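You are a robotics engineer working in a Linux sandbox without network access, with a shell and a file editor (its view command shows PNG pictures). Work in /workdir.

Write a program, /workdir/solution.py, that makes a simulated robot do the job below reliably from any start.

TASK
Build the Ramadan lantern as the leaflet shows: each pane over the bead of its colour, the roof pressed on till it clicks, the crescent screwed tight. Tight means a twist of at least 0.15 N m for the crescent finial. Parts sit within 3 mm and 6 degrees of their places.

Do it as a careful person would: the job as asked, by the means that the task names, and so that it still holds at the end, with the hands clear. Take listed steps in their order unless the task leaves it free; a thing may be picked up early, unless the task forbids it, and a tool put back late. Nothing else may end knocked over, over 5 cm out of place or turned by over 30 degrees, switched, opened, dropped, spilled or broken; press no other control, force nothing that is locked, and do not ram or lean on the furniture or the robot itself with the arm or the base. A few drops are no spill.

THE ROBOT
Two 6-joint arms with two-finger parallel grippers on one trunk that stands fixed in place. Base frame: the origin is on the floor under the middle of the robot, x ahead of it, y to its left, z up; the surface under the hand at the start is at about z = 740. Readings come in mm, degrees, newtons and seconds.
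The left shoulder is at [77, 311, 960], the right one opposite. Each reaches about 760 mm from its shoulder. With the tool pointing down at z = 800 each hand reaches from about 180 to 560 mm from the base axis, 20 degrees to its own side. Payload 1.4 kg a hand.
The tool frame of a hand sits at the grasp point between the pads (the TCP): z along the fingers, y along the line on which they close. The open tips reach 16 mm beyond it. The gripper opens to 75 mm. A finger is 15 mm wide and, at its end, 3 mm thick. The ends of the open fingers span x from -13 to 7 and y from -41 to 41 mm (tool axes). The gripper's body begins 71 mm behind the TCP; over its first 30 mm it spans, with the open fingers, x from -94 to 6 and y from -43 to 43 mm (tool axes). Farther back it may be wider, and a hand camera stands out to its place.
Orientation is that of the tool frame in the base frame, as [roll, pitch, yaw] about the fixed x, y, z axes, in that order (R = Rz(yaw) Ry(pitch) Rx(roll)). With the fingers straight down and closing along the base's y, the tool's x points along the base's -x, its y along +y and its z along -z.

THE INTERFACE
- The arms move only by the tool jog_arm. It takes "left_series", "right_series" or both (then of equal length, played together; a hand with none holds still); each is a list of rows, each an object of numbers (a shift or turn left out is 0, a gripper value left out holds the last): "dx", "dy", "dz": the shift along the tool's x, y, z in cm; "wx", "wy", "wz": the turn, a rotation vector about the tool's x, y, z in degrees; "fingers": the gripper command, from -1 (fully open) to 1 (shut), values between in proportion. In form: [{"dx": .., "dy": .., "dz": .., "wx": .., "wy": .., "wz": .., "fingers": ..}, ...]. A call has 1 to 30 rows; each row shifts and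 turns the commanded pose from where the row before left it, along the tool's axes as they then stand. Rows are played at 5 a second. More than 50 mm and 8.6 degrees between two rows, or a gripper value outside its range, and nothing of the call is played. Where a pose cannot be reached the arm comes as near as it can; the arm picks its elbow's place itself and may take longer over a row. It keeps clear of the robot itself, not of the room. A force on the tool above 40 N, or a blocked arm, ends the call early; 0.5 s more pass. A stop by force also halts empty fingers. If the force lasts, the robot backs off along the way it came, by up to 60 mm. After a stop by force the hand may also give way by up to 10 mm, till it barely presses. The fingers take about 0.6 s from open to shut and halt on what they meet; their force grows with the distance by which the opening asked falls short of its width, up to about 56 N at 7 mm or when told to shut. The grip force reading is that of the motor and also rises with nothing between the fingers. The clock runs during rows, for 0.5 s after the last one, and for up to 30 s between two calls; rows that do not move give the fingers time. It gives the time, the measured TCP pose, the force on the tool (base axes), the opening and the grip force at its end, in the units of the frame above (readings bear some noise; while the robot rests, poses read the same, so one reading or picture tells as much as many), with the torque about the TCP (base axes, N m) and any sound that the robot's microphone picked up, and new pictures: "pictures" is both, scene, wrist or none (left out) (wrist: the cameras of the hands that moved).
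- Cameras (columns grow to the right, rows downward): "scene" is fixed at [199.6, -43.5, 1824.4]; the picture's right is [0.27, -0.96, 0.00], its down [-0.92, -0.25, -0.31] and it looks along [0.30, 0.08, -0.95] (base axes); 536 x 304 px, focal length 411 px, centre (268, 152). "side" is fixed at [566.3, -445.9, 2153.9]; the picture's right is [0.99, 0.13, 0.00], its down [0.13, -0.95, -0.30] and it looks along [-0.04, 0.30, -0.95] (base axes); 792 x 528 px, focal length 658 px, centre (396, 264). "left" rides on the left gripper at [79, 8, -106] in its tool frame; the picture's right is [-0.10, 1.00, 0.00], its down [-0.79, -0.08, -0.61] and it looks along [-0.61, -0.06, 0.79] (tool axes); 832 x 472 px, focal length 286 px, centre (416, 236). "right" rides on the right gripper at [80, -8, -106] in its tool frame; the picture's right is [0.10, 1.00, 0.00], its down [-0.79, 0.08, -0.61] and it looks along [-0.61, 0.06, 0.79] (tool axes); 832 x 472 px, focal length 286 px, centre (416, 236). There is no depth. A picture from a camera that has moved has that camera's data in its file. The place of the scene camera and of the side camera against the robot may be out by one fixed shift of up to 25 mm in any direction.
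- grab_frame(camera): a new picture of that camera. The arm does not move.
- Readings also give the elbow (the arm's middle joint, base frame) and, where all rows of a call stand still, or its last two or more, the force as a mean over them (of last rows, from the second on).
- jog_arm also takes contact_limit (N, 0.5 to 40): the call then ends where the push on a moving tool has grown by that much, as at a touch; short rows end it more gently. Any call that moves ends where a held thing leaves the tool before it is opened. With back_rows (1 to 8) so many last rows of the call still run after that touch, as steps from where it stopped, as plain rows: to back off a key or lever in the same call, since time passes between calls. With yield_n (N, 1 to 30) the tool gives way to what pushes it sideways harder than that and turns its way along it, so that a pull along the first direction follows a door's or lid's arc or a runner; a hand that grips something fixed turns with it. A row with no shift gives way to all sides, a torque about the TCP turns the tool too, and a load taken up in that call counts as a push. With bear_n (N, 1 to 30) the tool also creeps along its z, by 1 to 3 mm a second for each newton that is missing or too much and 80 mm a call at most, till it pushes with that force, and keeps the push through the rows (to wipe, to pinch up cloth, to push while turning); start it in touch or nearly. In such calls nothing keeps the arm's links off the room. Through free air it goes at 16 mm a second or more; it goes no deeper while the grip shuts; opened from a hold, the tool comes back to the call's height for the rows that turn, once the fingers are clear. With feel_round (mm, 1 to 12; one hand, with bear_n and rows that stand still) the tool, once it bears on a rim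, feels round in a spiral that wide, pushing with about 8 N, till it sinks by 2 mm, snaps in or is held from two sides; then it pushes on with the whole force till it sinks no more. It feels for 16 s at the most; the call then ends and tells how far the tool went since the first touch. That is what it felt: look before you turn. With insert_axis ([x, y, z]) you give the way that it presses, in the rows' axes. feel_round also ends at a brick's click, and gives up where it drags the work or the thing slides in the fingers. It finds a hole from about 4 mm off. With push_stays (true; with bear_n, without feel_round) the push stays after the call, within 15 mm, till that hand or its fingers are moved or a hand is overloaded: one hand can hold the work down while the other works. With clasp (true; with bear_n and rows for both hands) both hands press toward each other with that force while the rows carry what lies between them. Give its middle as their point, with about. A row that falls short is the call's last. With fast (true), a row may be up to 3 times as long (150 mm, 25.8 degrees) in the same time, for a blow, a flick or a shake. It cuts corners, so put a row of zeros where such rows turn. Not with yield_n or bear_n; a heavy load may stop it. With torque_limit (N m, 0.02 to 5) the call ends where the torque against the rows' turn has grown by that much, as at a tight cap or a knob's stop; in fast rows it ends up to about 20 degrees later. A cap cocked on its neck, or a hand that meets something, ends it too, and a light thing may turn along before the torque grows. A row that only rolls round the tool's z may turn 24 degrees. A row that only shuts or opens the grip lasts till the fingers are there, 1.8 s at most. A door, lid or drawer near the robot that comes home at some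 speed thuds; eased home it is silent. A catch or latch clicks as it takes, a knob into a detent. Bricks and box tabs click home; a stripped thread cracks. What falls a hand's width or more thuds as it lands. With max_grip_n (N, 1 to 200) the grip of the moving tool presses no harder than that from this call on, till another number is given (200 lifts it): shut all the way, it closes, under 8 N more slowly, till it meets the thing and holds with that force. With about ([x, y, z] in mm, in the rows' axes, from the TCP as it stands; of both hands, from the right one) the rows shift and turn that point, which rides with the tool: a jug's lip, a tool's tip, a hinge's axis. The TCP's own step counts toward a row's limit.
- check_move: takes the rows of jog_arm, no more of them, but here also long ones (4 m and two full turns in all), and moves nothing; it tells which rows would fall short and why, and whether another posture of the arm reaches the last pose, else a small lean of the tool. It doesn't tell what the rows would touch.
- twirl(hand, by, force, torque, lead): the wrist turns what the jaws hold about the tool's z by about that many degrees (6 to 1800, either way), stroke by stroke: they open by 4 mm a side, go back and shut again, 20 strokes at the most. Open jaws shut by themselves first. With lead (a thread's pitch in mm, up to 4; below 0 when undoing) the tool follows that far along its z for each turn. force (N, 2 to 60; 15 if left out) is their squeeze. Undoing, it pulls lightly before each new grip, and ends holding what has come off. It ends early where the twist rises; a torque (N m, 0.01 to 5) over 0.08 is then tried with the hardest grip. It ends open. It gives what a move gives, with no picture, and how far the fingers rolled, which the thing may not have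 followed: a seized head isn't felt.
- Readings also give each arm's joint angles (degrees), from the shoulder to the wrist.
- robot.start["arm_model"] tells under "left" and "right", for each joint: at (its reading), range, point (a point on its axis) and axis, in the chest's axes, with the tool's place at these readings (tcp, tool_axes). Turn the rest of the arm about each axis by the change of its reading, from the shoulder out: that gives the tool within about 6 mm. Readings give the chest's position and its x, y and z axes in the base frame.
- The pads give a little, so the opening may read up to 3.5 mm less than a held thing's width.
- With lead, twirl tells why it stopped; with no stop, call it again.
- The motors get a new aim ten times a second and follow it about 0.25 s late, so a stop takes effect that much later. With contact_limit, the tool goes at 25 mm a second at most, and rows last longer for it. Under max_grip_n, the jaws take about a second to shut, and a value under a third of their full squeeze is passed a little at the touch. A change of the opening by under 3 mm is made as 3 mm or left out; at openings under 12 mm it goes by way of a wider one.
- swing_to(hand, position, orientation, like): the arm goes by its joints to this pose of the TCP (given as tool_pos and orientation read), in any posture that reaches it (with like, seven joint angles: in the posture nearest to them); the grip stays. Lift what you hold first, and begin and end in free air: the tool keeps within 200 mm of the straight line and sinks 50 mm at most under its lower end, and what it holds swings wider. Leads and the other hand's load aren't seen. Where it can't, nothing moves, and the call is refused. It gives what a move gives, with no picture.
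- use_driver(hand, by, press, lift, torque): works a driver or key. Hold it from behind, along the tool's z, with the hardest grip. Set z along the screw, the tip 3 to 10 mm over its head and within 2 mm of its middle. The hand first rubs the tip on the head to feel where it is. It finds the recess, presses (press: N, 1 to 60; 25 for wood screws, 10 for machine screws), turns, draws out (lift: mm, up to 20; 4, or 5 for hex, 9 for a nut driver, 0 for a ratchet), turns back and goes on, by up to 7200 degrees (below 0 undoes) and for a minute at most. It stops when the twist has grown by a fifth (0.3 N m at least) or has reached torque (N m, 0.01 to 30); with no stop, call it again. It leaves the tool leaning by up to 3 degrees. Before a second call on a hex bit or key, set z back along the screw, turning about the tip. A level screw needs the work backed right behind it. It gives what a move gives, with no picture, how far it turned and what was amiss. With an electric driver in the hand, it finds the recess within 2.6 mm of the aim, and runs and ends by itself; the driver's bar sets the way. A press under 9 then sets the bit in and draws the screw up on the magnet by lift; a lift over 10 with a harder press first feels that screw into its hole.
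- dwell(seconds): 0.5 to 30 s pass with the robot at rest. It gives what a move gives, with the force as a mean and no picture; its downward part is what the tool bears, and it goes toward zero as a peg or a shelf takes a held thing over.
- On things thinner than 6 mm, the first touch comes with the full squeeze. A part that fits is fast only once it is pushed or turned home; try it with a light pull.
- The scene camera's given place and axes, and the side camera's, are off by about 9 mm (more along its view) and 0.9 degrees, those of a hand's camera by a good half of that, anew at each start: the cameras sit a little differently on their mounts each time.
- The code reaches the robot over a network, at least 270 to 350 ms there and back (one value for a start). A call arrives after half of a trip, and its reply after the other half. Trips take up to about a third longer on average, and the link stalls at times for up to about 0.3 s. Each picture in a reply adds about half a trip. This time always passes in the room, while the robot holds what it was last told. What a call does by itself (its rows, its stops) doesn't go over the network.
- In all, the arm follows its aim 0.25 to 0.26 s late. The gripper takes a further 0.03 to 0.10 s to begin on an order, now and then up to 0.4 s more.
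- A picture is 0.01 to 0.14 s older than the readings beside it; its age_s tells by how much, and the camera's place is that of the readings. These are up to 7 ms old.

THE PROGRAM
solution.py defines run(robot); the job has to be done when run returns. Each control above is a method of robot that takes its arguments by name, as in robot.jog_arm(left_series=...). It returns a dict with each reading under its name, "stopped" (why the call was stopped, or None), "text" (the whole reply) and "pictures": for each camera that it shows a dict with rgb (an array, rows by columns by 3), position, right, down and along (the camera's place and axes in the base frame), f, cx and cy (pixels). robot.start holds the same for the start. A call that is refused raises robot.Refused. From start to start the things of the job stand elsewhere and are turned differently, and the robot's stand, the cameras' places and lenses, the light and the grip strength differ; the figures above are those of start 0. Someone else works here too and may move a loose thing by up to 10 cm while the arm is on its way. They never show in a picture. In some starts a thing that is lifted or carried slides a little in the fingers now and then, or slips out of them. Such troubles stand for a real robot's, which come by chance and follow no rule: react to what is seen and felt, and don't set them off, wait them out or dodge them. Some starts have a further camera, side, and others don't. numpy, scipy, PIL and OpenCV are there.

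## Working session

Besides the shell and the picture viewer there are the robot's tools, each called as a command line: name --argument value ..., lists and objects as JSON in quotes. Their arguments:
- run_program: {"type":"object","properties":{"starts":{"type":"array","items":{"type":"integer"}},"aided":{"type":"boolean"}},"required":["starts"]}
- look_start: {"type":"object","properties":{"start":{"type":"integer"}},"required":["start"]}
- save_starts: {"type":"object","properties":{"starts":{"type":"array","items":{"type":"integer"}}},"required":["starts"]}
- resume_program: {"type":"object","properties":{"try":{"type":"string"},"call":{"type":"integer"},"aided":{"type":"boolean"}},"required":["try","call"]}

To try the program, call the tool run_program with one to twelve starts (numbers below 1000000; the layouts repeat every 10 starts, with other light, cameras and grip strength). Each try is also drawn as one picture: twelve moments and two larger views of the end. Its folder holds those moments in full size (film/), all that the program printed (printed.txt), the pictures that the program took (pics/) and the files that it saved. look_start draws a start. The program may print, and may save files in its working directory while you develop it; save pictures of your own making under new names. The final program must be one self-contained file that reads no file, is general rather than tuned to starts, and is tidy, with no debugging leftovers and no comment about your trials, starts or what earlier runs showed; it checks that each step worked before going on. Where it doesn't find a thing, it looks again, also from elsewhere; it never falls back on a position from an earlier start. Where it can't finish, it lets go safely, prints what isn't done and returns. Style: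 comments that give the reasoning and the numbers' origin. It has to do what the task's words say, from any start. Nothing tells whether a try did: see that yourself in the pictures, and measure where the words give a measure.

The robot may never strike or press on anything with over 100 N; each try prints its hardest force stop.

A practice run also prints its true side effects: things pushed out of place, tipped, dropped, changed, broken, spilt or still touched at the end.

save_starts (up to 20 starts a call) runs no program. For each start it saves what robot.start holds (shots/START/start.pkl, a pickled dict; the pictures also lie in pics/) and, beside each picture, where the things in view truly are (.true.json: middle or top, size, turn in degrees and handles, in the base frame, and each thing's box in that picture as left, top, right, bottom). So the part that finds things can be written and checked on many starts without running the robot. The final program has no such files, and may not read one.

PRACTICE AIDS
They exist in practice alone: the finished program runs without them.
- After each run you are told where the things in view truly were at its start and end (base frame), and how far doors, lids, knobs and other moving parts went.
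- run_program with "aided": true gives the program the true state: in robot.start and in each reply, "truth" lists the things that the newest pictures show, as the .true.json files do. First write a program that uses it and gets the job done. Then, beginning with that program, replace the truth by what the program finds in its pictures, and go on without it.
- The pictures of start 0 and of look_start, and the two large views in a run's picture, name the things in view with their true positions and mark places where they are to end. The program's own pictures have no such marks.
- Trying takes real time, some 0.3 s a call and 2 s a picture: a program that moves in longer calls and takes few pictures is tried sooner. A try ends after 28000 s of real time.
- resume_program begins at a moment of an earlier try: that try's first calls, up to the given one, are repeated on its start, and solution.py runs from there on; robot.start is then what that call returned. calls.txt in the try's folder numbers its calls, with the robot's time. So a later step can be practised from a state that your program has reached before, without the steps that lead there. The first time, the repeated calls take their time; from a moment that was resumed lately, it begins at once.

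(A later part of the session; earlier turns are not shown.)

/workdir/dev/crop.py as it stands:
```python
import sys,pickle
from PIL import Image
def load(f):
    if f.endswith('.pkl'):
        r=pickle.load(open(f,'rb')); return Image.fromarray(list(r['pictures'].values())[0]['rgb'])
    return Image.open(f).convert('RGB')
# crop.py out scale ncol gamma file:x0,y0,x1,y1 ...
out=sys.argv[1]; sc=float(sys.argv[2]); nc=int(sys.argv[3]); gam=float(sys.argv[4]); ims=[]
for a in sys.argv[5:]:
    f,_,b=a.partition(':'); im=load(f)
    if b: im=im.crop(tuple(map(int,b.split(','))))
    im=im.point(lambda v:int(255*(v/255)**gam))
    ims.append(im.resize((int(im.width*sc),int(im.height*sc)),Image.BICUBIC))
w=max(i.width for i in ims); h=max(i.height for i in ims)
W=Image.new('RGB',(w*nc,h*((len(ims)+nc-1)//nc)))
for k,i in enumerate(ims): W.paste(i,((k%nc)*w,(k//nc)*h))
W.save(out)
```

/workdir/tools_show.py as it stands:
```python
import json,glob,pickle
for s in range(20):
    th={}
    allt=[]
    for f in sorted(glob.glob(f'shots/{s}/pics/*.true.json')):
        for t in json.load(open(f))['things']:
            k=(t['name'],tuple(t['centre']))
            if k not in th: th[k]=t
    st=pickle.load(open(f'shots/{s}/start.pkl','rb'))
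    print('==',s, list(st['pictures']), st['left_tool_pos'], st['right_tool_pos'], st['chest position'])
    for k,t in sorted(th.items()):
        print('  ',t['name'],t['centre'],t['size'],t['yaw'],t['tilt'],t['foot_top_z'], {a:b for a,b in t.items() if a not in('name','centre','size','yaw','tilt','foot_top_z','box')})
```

View /workdir/start0/pics/000_side.png

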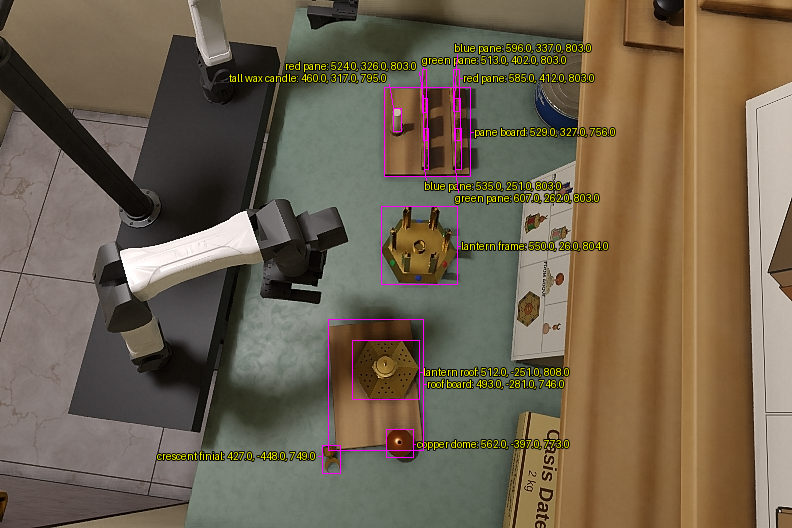

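View /workdir/start0/pics/000_right.png

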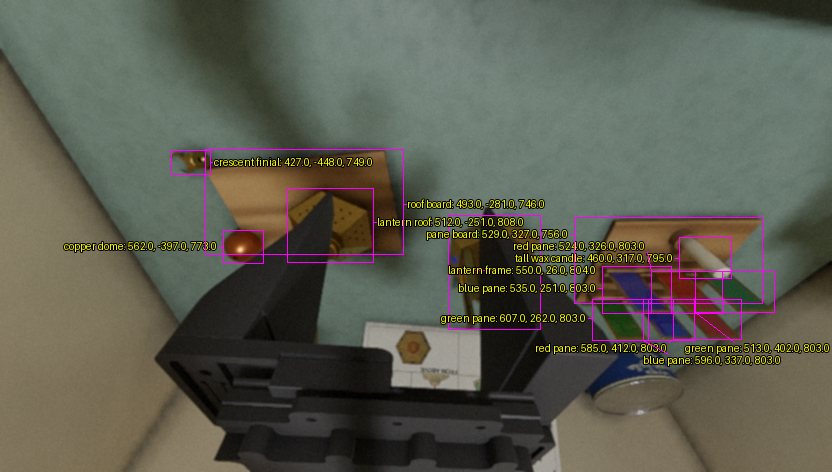

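```bash
cd /workdir; python tools_show.py | head -190 | cut -c1-150; ls runs/007_start27 runs/007_start27/pics | head -80; cat shots/0/pics/000_side.true.json | head -c 1500
```

```text
== 0 ['scene', 'right', 'left', 'side'] [261.4, 469.5, 972.8] [301.0, -142.1, 1020.4] [0.0, -0.0, 960.0]
   blue pane [535.0, 251.0, 803.0] [52.0, 4.0, 102.0] -82.0 0 [752.0, 854.0] {}
   blue pane [596.0, 337.0, 803.0] [52.0, 4.0, 102.0] -82.0 0 [752.0, 854.0] {}
   copper dome [562.0, -397.0, 773.0] [56.0, 56.0, 42.0] 117.0 0 [752.0, 794.0] {}
   crescent finial [427.0, -448.0, 749.0] [32.0, 24.0, 54.0] 22.0 106 [730.0, 767.0] {}
   green pane [513.0, 402.0, 803.0] [52.0, 4.0, 102.0] -82.0 0 [752.0, 854.0] {}
   green pane [607.0, 262.0, 803.0] [52.0, 4.0, 102.0] -82.0 0 [752.0, 854.0] {}
   lantern frame [550.0, 26.0, 804.0] [173.0, 150.0, 128.0] -114.0 0 [740.0, 868.0] {}
   lantern roof [512.0, -251.0, 808.0] [141.0, 122.0, 112.0] -111.0 0 [752.0, 864.0] {}
   pane board [529.0, 327.0, 756.0] [230.0, 200.0, 32.0] -82.0 0 [740.0, 772.0] {}
   red pane [524.0, 326.0, 803.0] [52.0, 4.0, 102.0] -82.0 0 [752.0, 854.0] {}
   red pane [585.0, 412.0, 803.0] [52.0, 4.0, 102.0] -82.0 0 [752.0, 854.0] {}
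   roof board [493.0, -281.0, 746.0] [260.0, 180.0, 12.0] -77.0 0 [740.0, 752.0] {}
   tall wax candle [460.0, 317.0, 795.0] [20.0, 20.0, 86.0] -82.0 0 [752.0, 838.0] {}
== 1 ['scene', 'right', 'left', 'side'] [249.4, 478.9, 1020.7] [274.8, -444.5, 972.1] [-0.1, -0.0, 960.0]
   blue pane [469.0, 297.0, 803.0] [52.0, 4.0, 102.0] -91.0 0 [752.0, 854.0] {}
   blue pane [543.0, 372.0, 803.0] [52.0, 4.0, 102.0] -91.0 0 [752.0, 854.0] {}
   copper dome [504.0, -382.0, 768.0] [56.0, 56.0, 42.0] 42.0 22 [734.0, 803.0] {}
   crescent finial [432.0, -379.0, 756.0] [32.0, 24.0, 54.0] 8.0 124 [731.0, 781.0] {}
   green pane [471.0, 449.0, 803.0] [52.0, 4.0, 102.0] -91.0 0 [752.0, 854.0] {}
   green pane [542.0, 296.0, 803.0] [52.0, 4.0, 102.0] -91.0 0 [752.0, 854.0] {}
   lantern frame [557.0, 27.0, 804.0] [173.0, 150.0, 128.0] 81.0 0 [740.0, 868.0] {}
   lantern roof [492.0, -185.0, 808.0] [141.0, 122.0, 112.0] -87.0 0 [752.0, 864.0] {}
   pane board [475.0, 373.0, 756.0] [230.0, 200.0, 32.0] -91.0 0 [740.0, 772.0] {}
   red pane [470.0, 373.0, 803.0] [52.0, 4.0, 102.0] -91.0 0 [752.0, 854.0] {}
   red pane [544.0, 448.0, 803.0] [52.0, 4.0, 102.0] -91.0 0 [752.0, 854.0] {}
   roof board [495.0, -237.0, 746.0] [260.0, 180.0, 12.0] -87.0 0 [740.0, 752.0] {}
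   tall wax candle [405.0, 374.0, 795.0] [20.0, 20.0, 86.0] -91.0 0 [752.0, 838.0] {}
== 2 ['scene', 'right', 'left', 'side'] [261.7, 465.8, 972.2] [316.2, -106.7, 974.6] [-0.1, -0.2, 960.1]
   blue pane [531.0, 255.0, 803.0] [52.0, 4.0, 102.0] -84.0 0 [752.0, 854.0] {}
   blue pane [596.0, 338.0, 803.0] [52.0, 4.0, 102.0] -84.0 0 [752.0, 854.0] {}
   copper dome [436.0, -422.0, 768.0] [56.0, 56.0, 42.0] -24.0 20 [735.0, 801.0] {}
   crescent finial [510.0, -383.0, 761.0] [32.0, 24.0, 54.0] -16.0 106 [742.0, 779.0] {}
   green pane [516.0, 406.0, 803.0] [52.0, 4.0, 102.0] -84.0 0 [752.0, 854.0] {}
   green pane [604.0, 262.0, 803.0] [52.0, 4.0, 102.0] -84.0 0 [752.0, 854.0] {}
   lantern frame [526.0, -15.0, 804.0] [173.0, 150.0, 128.0] 114.0 0 [740.0, 868.0] {}
   lantern roof [486.0, -247.0, 808.0] [141.0, 122.0, 112.0] 139.0 0 [752.0, 864.0] {}
   pane board [529.0, 331.0, 756.0] [230.0, 200.0, 32.0] -84.0 0 [740.0, 772.0] {}
   red pane [524.0, 330.0, 803.0] [52.0, 4.0, 102.0] -84.0 0 [752.0, 854.0] {}
   red pane [588.0, 413.0, 803.0] [52.0, 4.0, 102.0] -84.0 0 [752.0, 854.0] {}
   roof board [535.0, -300.0, 746.0] [260.0, 180.0, 12.0] -90.0 0 [740.0, 752.0] {}
   tall wax candle [459.0, 323.0, 795.0] [20.0, 20.0, 86.0] -84.0 0 [752.0, 838.0] {}
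== 3 ['scene', 'right', 'left', 'side'] [262.8, 464.4, 973.3] [251.1, -104.6, 1020.6] [-0.2, -0.1, 960.2]
   blue pane [483.0, 212.0, 803.0] [52.0, 4.0, 102.0] -80.0 0 [752.0, 854.0] {}
   blue pane [542.0, 299.0, 803.0] [52.0, 4.0, 102.0] -80.0 0 [752.0, 854.0] {}
   copper dome [515.0, -321.0, 773.0] [56.0, 56.0, 42.0] -173.0 0 [752.0, 794.0] {}
   crescent finial [378.0, -323.0, 753.0] [32.0, 24.0, 54.0] 56.0 88 [740.0, 766.0] {}
   green pane [457.0, 361.0, 803.0] [52.0, 4.0, 102.0] -80.0 0 [752.0, 854.0] {}
   green pane [555.0, 224.0, 803.0] [52.0, 4.0, 102.0] -80.0 0 [752.0, 854.0] {}
   lantern frame [564.0, -31.0, 804.0] [173.0, 150.0, 128.0] -11.0 0 [740.0, 868.0] {}
   lantern roof [401.0, -477.0, 803.0] [141.0, 122.0, 112.0] -64.0 6 [739.0, 868.0] {}
   pane board [475.0, 287.0, 756.0] [230.0, 200.0, 32.0] -80.0 0 [740.0, 772.0] {}
   red pane [470.0, 286.0, 803.0] [52.0, 4.0, 102.0] -80.0 0 [752.0, 854.0] {}
   red pane [529.0, 374.0, 803.0] [52.0, 4.0, 102.0] -80.0 0 [752.0, 854.0] {}
   roof board [485.0, -346.0, 746.0] [260.0, 180.0, 12.0] -84.0 0 [740.0, 752.0] {}
   tall wax candle [406.0, 275.0, 795.0] [20.0, 20.0, 86.0] -80.0 0 [752.0, 838.0] {}
== 4 ['scene', 'right', 'left', 'side'] [265.0, 461.4, 971.8] [302.4, -139.2, 974.4] [0.0, -0.0, 959.8]
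   blue pane [483.0, 254.0, 803.0] [52.0, 4.0, 102.0] -85.0 0 [752.0, 854.0] {}
   blue pane [549.0, 336.0, 803.0] [52.0, 4.0, 102.0] -85.0 0 [752.0, 854.0] {}
   copper dome [518.0, -421.0, 773.0] [56.0, 56.0, 42.0] -132.0 0 [752.0, 794.0] {}
   crescent finial [384.0, -438.0, 749.0] [32.0, 24.0, 54.0] -109.0 106 [730.0, 767.0] {}
   green pane [470.0, 406.0, 803.0] [52.0, 4.0, 102.0] -85.0 0 [752.0, 854.0] {}
   green pane [556.0, 261.0, 803.0] [52.0, 4.0, 102.0] -85.0 0 [752.0, 854.0] {}
   lantern frame [516.0, -16.0, 804.0] [173.0, 150.0, 128.0] 88.0 0 [740.0, 868.0] {}
   lantern roof [396.0, -270.0, 808.0] [141.0, 122.0, 112.0] -59.0 0 [752.0, 864.0] {}
   pane board [482.0, 331.0, 756.0] [230.0, 200.0, 32.0] -85.0 0 [740.0, 772.0] {}
   red pane [477.0, 330.0, 803.0] [52.0, 4.0, 102.0] -85.0 0 [752.0, 854.0] {}
   red pane [543.0, 412.0, 803.0] [52.0, 4.0, 102.0] -85.0 0 [752.0, 854.0] {}
   roof board [485.0, -300.0, 746.0] [260.0, 180.0, 12.0] -90.0 0 [740.0, 752.0] {}
   tall wax candle [412.0, 324.0, 795.0] [20.0, 20.0, 86.0] -85.0 0 [752.0, 838.0] {}
== 5 ['scene', 'right', 'left', 'side'] [299.0, 404.2, 970.4] [334.5, -319.7, 974.3] [-0.1, 0.1, 960.0]
   blue pane [516.0, 98.0, 803.0] [52.0, 4.0, 102.0] -91.0 0 [752.0, 854.0] {}
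   blue pane [590.0, 173.0, 803.0] [52.0, 4.0, 102.0] -91.0 0 [752.0, 854.0] {}
   copper dome [596.0, -596.0, 768.0] [56.0, 56.0, 42.0] 47.0 22 [734.0, 803.0] {}
   crescent finial [426.0, -553.0, 749.0] [32.0, 24.0, 54.0] -10.0 106 [730.0, 767.0] {}
   green pane [518.0, 250.0, 803.0] [52.0, 4.0, 102.0] -91.0 0 [752.0, 854.0] {}
   green pane [589.0, 97.0, 803.0] [52.0, 4.0, 102.0] -91.0 0 [752.0, 854.0] {}
   lantern frame [521.0, -134.0, 804.0] [173.0, 150.0, 128.0] -140.0 0 [740.0, 868.0] {}
   lantern roof [465.0, -392.0, 808.0] [141.0, 122.0, 112.0] 127.0 0 [752.0, 864.0] {}
   pane board [522.0, 174.0, 756.0] [230.0, 200.0, 32.0] -91.0 0 [740.0, 772.0] {}
   red pane [517.0, 174.0, 803.0] [52.0, 4.0, 102.0] -91.0 0 [752.0, 854.0] {}
   red pane [591.0, 249.0, 803.0] [52.0, 4.0, 102.0] -91.0 0 [752.0, 854.0] {}
   roof board [535.0, -450.0, 746.0] [260.0, 180.0, 12.0] -90.0 0 [740.0, 752.0] {}
   tall wax candle [452.0, 175.0, 795.0] [20.0, 20.0, 86.0] -91.0 0 [752.0, 838.0] {}
== 6 ['scene', 'right', 'left', 'side'] [268.0, 456.5, 972.5] [339.6, -200.3, 974.2] [0.0, -0.1, 960.1]
   blue pane [467.0, 224.0, 803.0] [52.0, 4.0, 102.0] -94.0 0 [752.0, 854.0] {}
   blue pane [546.0, 294.0, 803.0] [52.0, 4.0, 102.0] -94.0 0 [752.0, 854.0] {}
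   copper dome [530.0, -418.0, 773.0] [56.0, 56.0, 42.0] -118.0 0 [752.0, 794.0] {}
   crescent finial [415.0, -485.0, 753.0] [32.0, 24.0, 54.0] -129.0 88 [739.0, 767.0] {}
   green pane [479.0, 376.0, 803.0] [52.0, 4.0, 102.0] -94.0 0 [752.0, 854.0] {}
   green pane [540.0, 218.0, 803.0] [52.0, 4.0, 102.0] -94.0 0 [752.0, 854.0] {}
   lantern frame [557.0, 13.0, 804.0] [173.0, 150.0, 128.0] -72.0 0 [740.0, 868.0] {}
   lantern roof [393.0, -300.0, 807.0] [141.0, 122.0, 112.0] -121.0 9 [738.0, 876.0] {}
   pane board [478.0, 299.0, 756.0] [230.0, 200.0, 32.0] -94.0 0 [740.0, 772.0] {}
   red pane [473.0, 300.0, 803.0] [52.0, 4.0, 102.0] -94.0 0 [752.0, 854.0] {}
   red pane [552.0, 370.0, 803.0] [52.0, 4.0, 102.0] -94.0 0 [752.0, 854.0] {}
   roof board [489.0, -359.0, 746.0] [260.0, 180.0, 12.0] -97.0 0 [740.0, 752.0] {}
   tall wax candle [408.0, 305.0, 795.0] [20.0, 20.0, 86.0] -94.0 0 [752.0, 838.0] {}
== 7 ['scene', 'right', 'left', 'side'] [297.8, 400.9, 996.9] [347.8, -234.3, 1002.9] [-0.0, -0.0, 960.0]
   blue pane [483.0, 132.0, 803.0] [52.0, 4.0, 102.0] -86.0 0 [752.0, 854.0] {}
   blue pane [550.0, 213.0, 803.0] [52.0, 4.0, 102.0] -86.0 0 [752.0, 854.0] {}
   copper dome [504.0, -575.0, 773.0] [56.0, 56.0, 42.0] 171.0 0 [752.0, 794.0] {}
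   crescent finial [410.0, -515.0, 761.0] [32.0, 24.0, 54.0] -166.0 106 [742.0, 779.0] {}
   green pane [472.0, 284.0, 803.0] [52.0, 4.0, 102.0] -86.0 0 [752.0, 854.0] {}
   green pane [555.0, 137.0, 803.0] [52.0, 4.0, 102.0] -86.0 0 [752.0, 854.0] {}
   lantern frame [420.0, -155.0, 804.0] [173.0, 150.0, 128.0] 116.0 0 [740.0, 868.0] {}
   lantern roof [505.0, -421.0, 808.0] [141.0, 122.0, 112.0] -101.0 0 [752.0, 864.0] {}
   pane board [482.0, 208.0, 756.0] [230.0, 200.0, 32.0] -86.0 0 [740.0, 772.0] {}
   red pane [477.0, 208.0, 803.0] [52.0, 4.0, 102.0] -86.0 0 [752.0, 854.0] {}
   red pane [545.0, 289.0, 803.0] [52.0, 4.0, 102.0] -86.0 0 [752.0, 854.0] {}
   roof board [496.0, -473.0, 746.0] [260.0, 180.0, 12.0] -101.0 0 [740.0, 752.0] {}
   tall wax candle [412.0, 203.0, 795.0] [20.0, 20.0, 86.0] -86.0 0 [752.0, 838.0] {}
== 8 ['scene', 'right', 'left', 'side'] [295.0, 412.7, 972.9] [220.1, -508.4, 996.4] [0.2, -0.1, 959.9]
   blue pane [478.0, 118.0, 803.0] [52.0, 4.0, 102.0] -85.0 0 [752.0, 854.0] {}
   blue pane [544.0, 200.0, 803.0] [52.0, 4.0, 102.0] -85.0 0 [752.0, 854.0] {}
   copper dome [549.0, -572.0, 773.0] [56.0, 56.0, 42.0] 25.0 2 [751.0, 795.0] {}
   crescent finial [576.0, -412.0, 753.0] [32.0, 24.0, 54.0] -105.0 87 [740.0, 767.0] {}
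   green pane [464.0, 269.0, 803.0] [52.0, 4.0, 102.0] -85.0 0 [752.0, 854.0] {}
   green pane [550.0, 124.0, 803.0] [52.0, 4.0, 102.0] -85.0 0 [752.0, 854.0] {}
   lantern frame [464.0, -145.0, 804.0] [173.0, 150.0, 128.0] 147.0 0 [740.0, 868.0] {}
   lantern roof [436.0, -395.0, 808.0] [141.0, 122.0, 112.0] 145.0 0 [752.0, 864.0] {}
   pane board [476.0, 194.0, 756.0] [230.0, 200.0, 32.0] -85.0 0 [740.0, 772.0] {}
   red pane [471.0, 194.0, 803.0] [52.0, 4.0, 102.0] -85.0 0 [752.0, 854.0] {}
   red pane [537.0, 276.0, 803.0] [52.0, 4.0, 102.0] -85.0 0 [752.0, 854.0] {}
   roof board [482.0, -452.0, 746.0] [260.0, 180.0, 12.0] -95.0 0 [740.0, 752.0] {}
   tall wax candle [406.0, 188.0, 795.0] [20.0, 20.0, 86.0] -85.0 0 [752.0, 838.0] {}
== 9 ['scene', 'right', 'left', 'side'] [274.9, 449.5, 972.5] [300.2, -142.9, 974.2] [0.1, -0.1, 960.0]
   blue pane [488.0, 225.0, 803.0] [52.0, 4.0, 102.0] -81.0 0 [752.0, 854.0] {}
   blue pane [548.0, 312.0, 803.0] [52.0, 4.0, 102.0] -81.0 0 [752.0, 854.0] {}
   copper dome [508.0, -488.0, 768.0] [56.0, 56.0, 42.0] 89.0 20 [738.0, 798.0] {}
   crescent finial [408.0, -404.0, 757.0] [32.0, 24.0, 54.0] -56.0 119 [729.0, 786.0] {}
   green pane [464.0, 375.0, 803.0] [52.0, 4.0, 102.0] -81.0 0 [752.0, 854.0] {}
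   green pane [560.0, 237.0, 803.0] [52.0, 4.0, 102.0] -81.0 0 [752.0, 854.0] {}
   lantern frame [527.0, -68.0, 804.0] [173.0, 150.0, 128.0] 47.0 0 [740.0, 868.0] {}
   lantern roof [517.0, -289.0, 808.0] [141.0, 122.0, 112.0] -174.0 0 [752.0, 864.0] {}
   pane board [481.0, 301.0, 756.0] [230.0, 200.0, 32.0] -81.0 0 [740.0, 772.0] {}
   red pane [476.0, 300.0, 803.0] [52.0, 4.0, 102.0] -81.0 0 [752.0, 854.0] {}
   red pane [536.0, 387.0, 803.0] [52.0, 4.0, 102.0] -81.0 0 [752.0, 854.0] {}
   roof board [501.0, -339.0, 746.0] [260.0, 180.0, 12.0] -94.0 0 [740.0, 752.0] {}
   tall wax candle [411.0, 290.0, 795.0] [20.0, 20.0, 86.0] -81.0 0 [752.0, 838.0] {}
== 10 ['scene', 'right', 'left', 'side'] [261.2, 467.4, 1020.9] [264.0, -458.0, 1006.1] [0.1, -0.1, 960.0]
   blue pane [535.0, 251.0, 803.0] [52.0, 4.0, 102.0] -82.0 0 [752.0, 854.0] {}
   blue pane [596.0, 337.0, 803.0] [52.0, 4.0, 102.0] -82.0 0 [752.0, 854.0] {}
   copper dome [562.0, -397.0, 773.0] [56.0, 56.0, 42.0] 117.0 0 [752.0, 794.0] {}
   crescent finial [427.0, -448.0, 749.0] [32.0, 24.0, 54.0] 22.0 106 [730.0, 767.0] {}
   green pane [513.0, 402.0, 803.0] [52.0, 4.0, 102.0] -82.0 0 [752.0, 854.0] {}
   green pane [607.0, 262.0, 803.0] [52.0, 4.0, 102.0] -82.0 0 [752.0, 854.0] {}
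   lantern frame [550.0, 26.0, 804.0] [173.0, 150.0, 128.0] -114.0 0 [740.0, 868.0] {}
   lantern roof [512.0, -251.0, 808.0] [141.0, 122.0, 112.0] -111.0 0 [752.0, 864.0] {}
   pane board [529.0, 327.0, 756.0] [230.0, 200.0, 32.0] -82.0 0 [740.0, 772.0] {}
   red pane [524.0, 326.0, 803.0] [52.0, 4.0, 102.0] -82.0 0 [752.0, 854.0] {}
   red pane [585.0, 412.0, 803.0] [52.0, 4.0, 102.0] -82.0 0 [752.0, 854.0] {}
   roof board [493.0, -281.0, 746.0] [260.0, 180.0, 12.0] -77.0 0 [740.0, 752.0] {}
   tall wax candle [460.0, 317.0, 795.0] [20.0, 20.0, 86.0] -82.0 0 [752.0, 838.0] {}
== 11 ['scene', 'right', 'left', 'side'] [249.0, 478.3, 972.6] [303.0, -135.4, 974.7] [-0.1, 0.1, 960.0]
   blue pane [469.0, 297.0, 803.0] [52.0, 4.0, 102.0] -91.0 0 [752.0, 854.0] {}
   blue pane [543.0, 372.0, 803.0] [52.0, 4.0, 102.0] -91.0 0 [752.0, 854.0] {}
   copper dome [504.0, -382.0, 768.0] [56.0, 56.0, 42.0] 42.0 22 [734.0, 803.0] {}
   crescent finial [432.0, -379.0, 756.0] [32.0, 24.0, 54.0] 8.0 124 [731.0, 781.0] {}
   green pane [471.0, 449.0, 803.0] [52.0, 4.0, 102.0] -91.0 0 [752.0, 854.0] {}
   green pane [542.0, 296.0, 803.0] [52.0, 4.0, 102.0] -91.0 0 [752.0, 854.0] {}
   lantern frame [557.0, 27.0, 804.0] [173.0, 150.0, 128.0] 81.0 0 [740.0, 868.0] {}
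   lantern roof [492.0, -185.0, 808.0] [141.0, 122.0, 112.0] -87.0 0 [752.0, 864.0] {}
   pane board [475.0, 373.0, 756.0] [230.0, 200.0, 32.0] -91.0 0 [740.0, 772.0] {}
   red pane [470.0, 373.0, 803.0] [52.0, 4.0, 102.0] -91.0 0 [752.0, 854.0] {}
   red pane [544.0, 448.0, 803.0] [52.0, 4.0, 102.0] -91.0 0 [752.0, 854.0] {}
   roof board [495.0, -237.0, 746.0] [260.0, 180.0, 12.0] -87.0 0 [740.0, 752.0] {}
   tall wax candle [405.0, 374.0, 795.0] [20.0, 20.0, 86.0] -91.0 0 [752.0, 838.0] {}
== 12 ['scene', 'right', 'left', 'side'] [262.3, 466.3, 972.6] [316.8, -102.5, 974.4] [0.1, 0.0, 960.0]
   blue pane [531.0, 255.0, 803.0] [52.0, 4.0, 102.0] -84.0 0 [752.0, 854.0] {}
   blue pane [596.0, 338.0, 803.0] [52.0, 4.0, 102.0] -84.0 0 [752.0, 854.0] {}
   copper dome [436.0, -422.0, 768.0] [56.0, 56.0, 42.0] -24.0 20 [735.0, 801.0] {}
   crescent finial [510.0, -383.0, 761.0] [32.0, 24.0, 54.0] -16.0 106 [742.0, 779.0] {}
   green pane [516.0, 406.0, 803.0] [52.0, 4.0, 102.0] -84.0 0 [752.0, 854.0] {}
   green pane [604.0, 262.0, 803.0] [52.0, 4.0, 102.0] -84.0 0 [752.0, 854.0] {}
   lantern frame [526.0, -15.0, 804.0] [173.0, 150.0, 128.0] 114.0 0 [740.0, 868.0] {}
   lantern roof [486.0, -247.0, 808.0] [141.0, 122.0, 112.0] 139.0 0 [752.0, 864.0] {}
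   pane board [529.0, 331.0, 756.0] [230.0, 200.0, 32.0] -84.0 0 [740.0, 772.0] {}
   red pane [524.0, 330.0, 803.0] [52.0, 4.0, 102.0] -84.0 0 [752.0, 854.0] {}
   red pane [588.0, 413.0, 803.0] [52.0, 4.0, 102.0] -84.0 0 [752.0, 854.0] {}
   roof board [535.0, -300.0, 746.0] [260.0, 180.0, 12.0] -90.0 0 [740.0, 752.0] {}
   tall wax candle [459.0, 324.0, 795.0] [20.0, 20.0, 86.0] -84.0 0 [752.0, 838.0] {}
== 13 ['scene', 'right', 'left', 'side'] [262.8, 464.4, 973.4] [318.1, -103.2, 974.4] [0.0, -0.0, 960.1]
   blue pane [483.0, 212.0, 803.0] [52.0, 4.0, 102.0] -80.0 0 [752.0, 854.0] {}
   blue pane [542.0, 299.0, 803.0] [52.0, 4.0, 102.0] -80.0 0 [752.0, 854.0] {}
   copper dome [515.0, -321.0, 773.0] [56.0, 56.0, 42.0] -173.0 0 [752.0, 794.0] {}
   crescent finial [378.0, -323.0, 753.0] [32.0, 24.0, 54.0] 56.0 88 [740.0, 766.0] {}
   green pane [457.0, 361.0, 803.0] [52.0, 4.0, 102.0] -80.0 0 [752.0, 854.0] {}
   green pane [555.0, 224.0, 803.0] [52.0, 4.0, 102.0] -80.0 0 [752.0, 854.0] {}
   lantern frame [564.0, -31.0, 804.0] [173.0, 150.0, 128.0] -11.0 0 [740.0, 868.0] {}
runs/007_start27:
calls.txt
film
film.png
first.pkl
frame10.pkl
frame11.pkl
frame12.pkl
frame13.pkl
frame14.pkl
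frame15.pkl
frame2.pkl
frame3.pkl
frame4.pkl
frame5.pkl
frame6.pkl
frame7.pkl
frame9.pkl
pane0.pkl
pane1.pkl
pane2.pkl
pane3.pkl
pane4.pkl
pane5.pkl
part0.pkl
part1.pkl
part2.pkl
part3.pkl
part4.pkl
part5.pkl
part6.pkl
part7.pkl
part8.pkl
pics
printed.txt
solution.py

runs/007_start27/pics:
000_left.json
000_left.png
000_right.json
000_right.png
000_scene.json
000_scene.png
000_side.json
000_side.png
002_right.json
002_right.png
004_right.json
004_right.png
007_right.json
007_right.png
009_right.json
009_right.png
012_right.json
012_right.png
014_right.json
014_right.png
017_right.json
017_right.png
019_right.json
019_right.png
022_right.json
022_right.png
024_right.json
024_right.png
027_right.json
027_right.png
029_right.json
029_right.png
032_right.json
032_right.png
034_right.json
034_right.png
037_right.json
037_right.png
043_right.json
043_right.png
048_right.json
048_right.png
{"time_s": 0.0, "things": [{"name": "lantern frame", "centre": [550.0, 26.0, 804.0], "size": [173.0, 150.0, 128.0], "yaw": -114.0, "tilt": 0, "foot_top_z": [740.0, 868.0], "box": [381, 206, 457, 284]}, {"name": "tall wax candle", "centre": [460.0, 317.0, 795.0], "size": [20.0, 20.0, 86.0], "yaw": -82.0, "tilt": 0, "foot_top_z": [752.0, 838.0], "box": [393, 108, 401, 131]}, {"name": "red pane", "centre": [524.0, 326.0, 803.0], "size": [52.0, 4.0, 102.0], "yaw": -82.0, "tilt": 0, "foot_top_z": [752.0, 854.0], "box": [423, 98, 427, 140]}, {"name": "green pane", "centre": [513.0, 402.0, 803.0], "size": [52.0, 4.0, 102.0], "yaw": -82.0, "tilt": 0, "foot_top_z": [752.0, 854.0], "box": [422, 69, 426, 112]}, {"name": "blue pane", "centre": [535.0, 251.0, 803.0], "size": [52.0, 4.0, 102.0], "yaw": -82.0, "tilt": 0, "foot_top_z": [752.0, 854.0], "box": [424, 128, 428, 169]}, {"name": "red pane", "centre":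 [585.0, 412.0, 803.0], "size": [52.0, 4.0, 102.0], "yaw": -82.0, "tilt": 0, "foot_top_z": [752.0, 854.0], "box": [453, 69, 459, 111]}, {"name": "green pane", "centre": [607.0, 262.0, 803.0], "size": [52.0, 4.0, 102.0], "yaw": -82.0, "tilt": 0, "foot_top_z": [752.0, 854.0], "box": [455, 128, 461, 169]}, {"name": "blue pane", "centre": [596.0, 337.0, 803.0], "size": [52.0, 4.0, 102.0], "yaw": -82.0, "tilt": 0, "foot_top_z": [752.0, 854.0], "box": [454, 98, 460, 140]}, {"name": "copper dome", "centre": [562.0, -397.0, 773.0], "size": [56.0, 56.0, 42.0], "yaw": 117.0, "tilt": 0, "foot_top
```

```bash
cd /workdir; python dev/crop.py pics/a.png 2.2 3 0.7 runs/007_start27/part3.pkl:296,20,536,220 runs/007_start27/part4.pkl:296,20,536,220 runs/007_start27/part5.pkl:296,20,536,220 runs/007_start27/part6.pkl:296,20,536,220 runs/007_start27/part7.pkl:296,20,536,220 runs/007_start27/part8.pkl:296,20,536,220; python dev/crop.py pics/b.png 1 2 0.7 runs/007_start27/pane{0,1,2,3,4,5}.pkl
```

```text
(no output)
```

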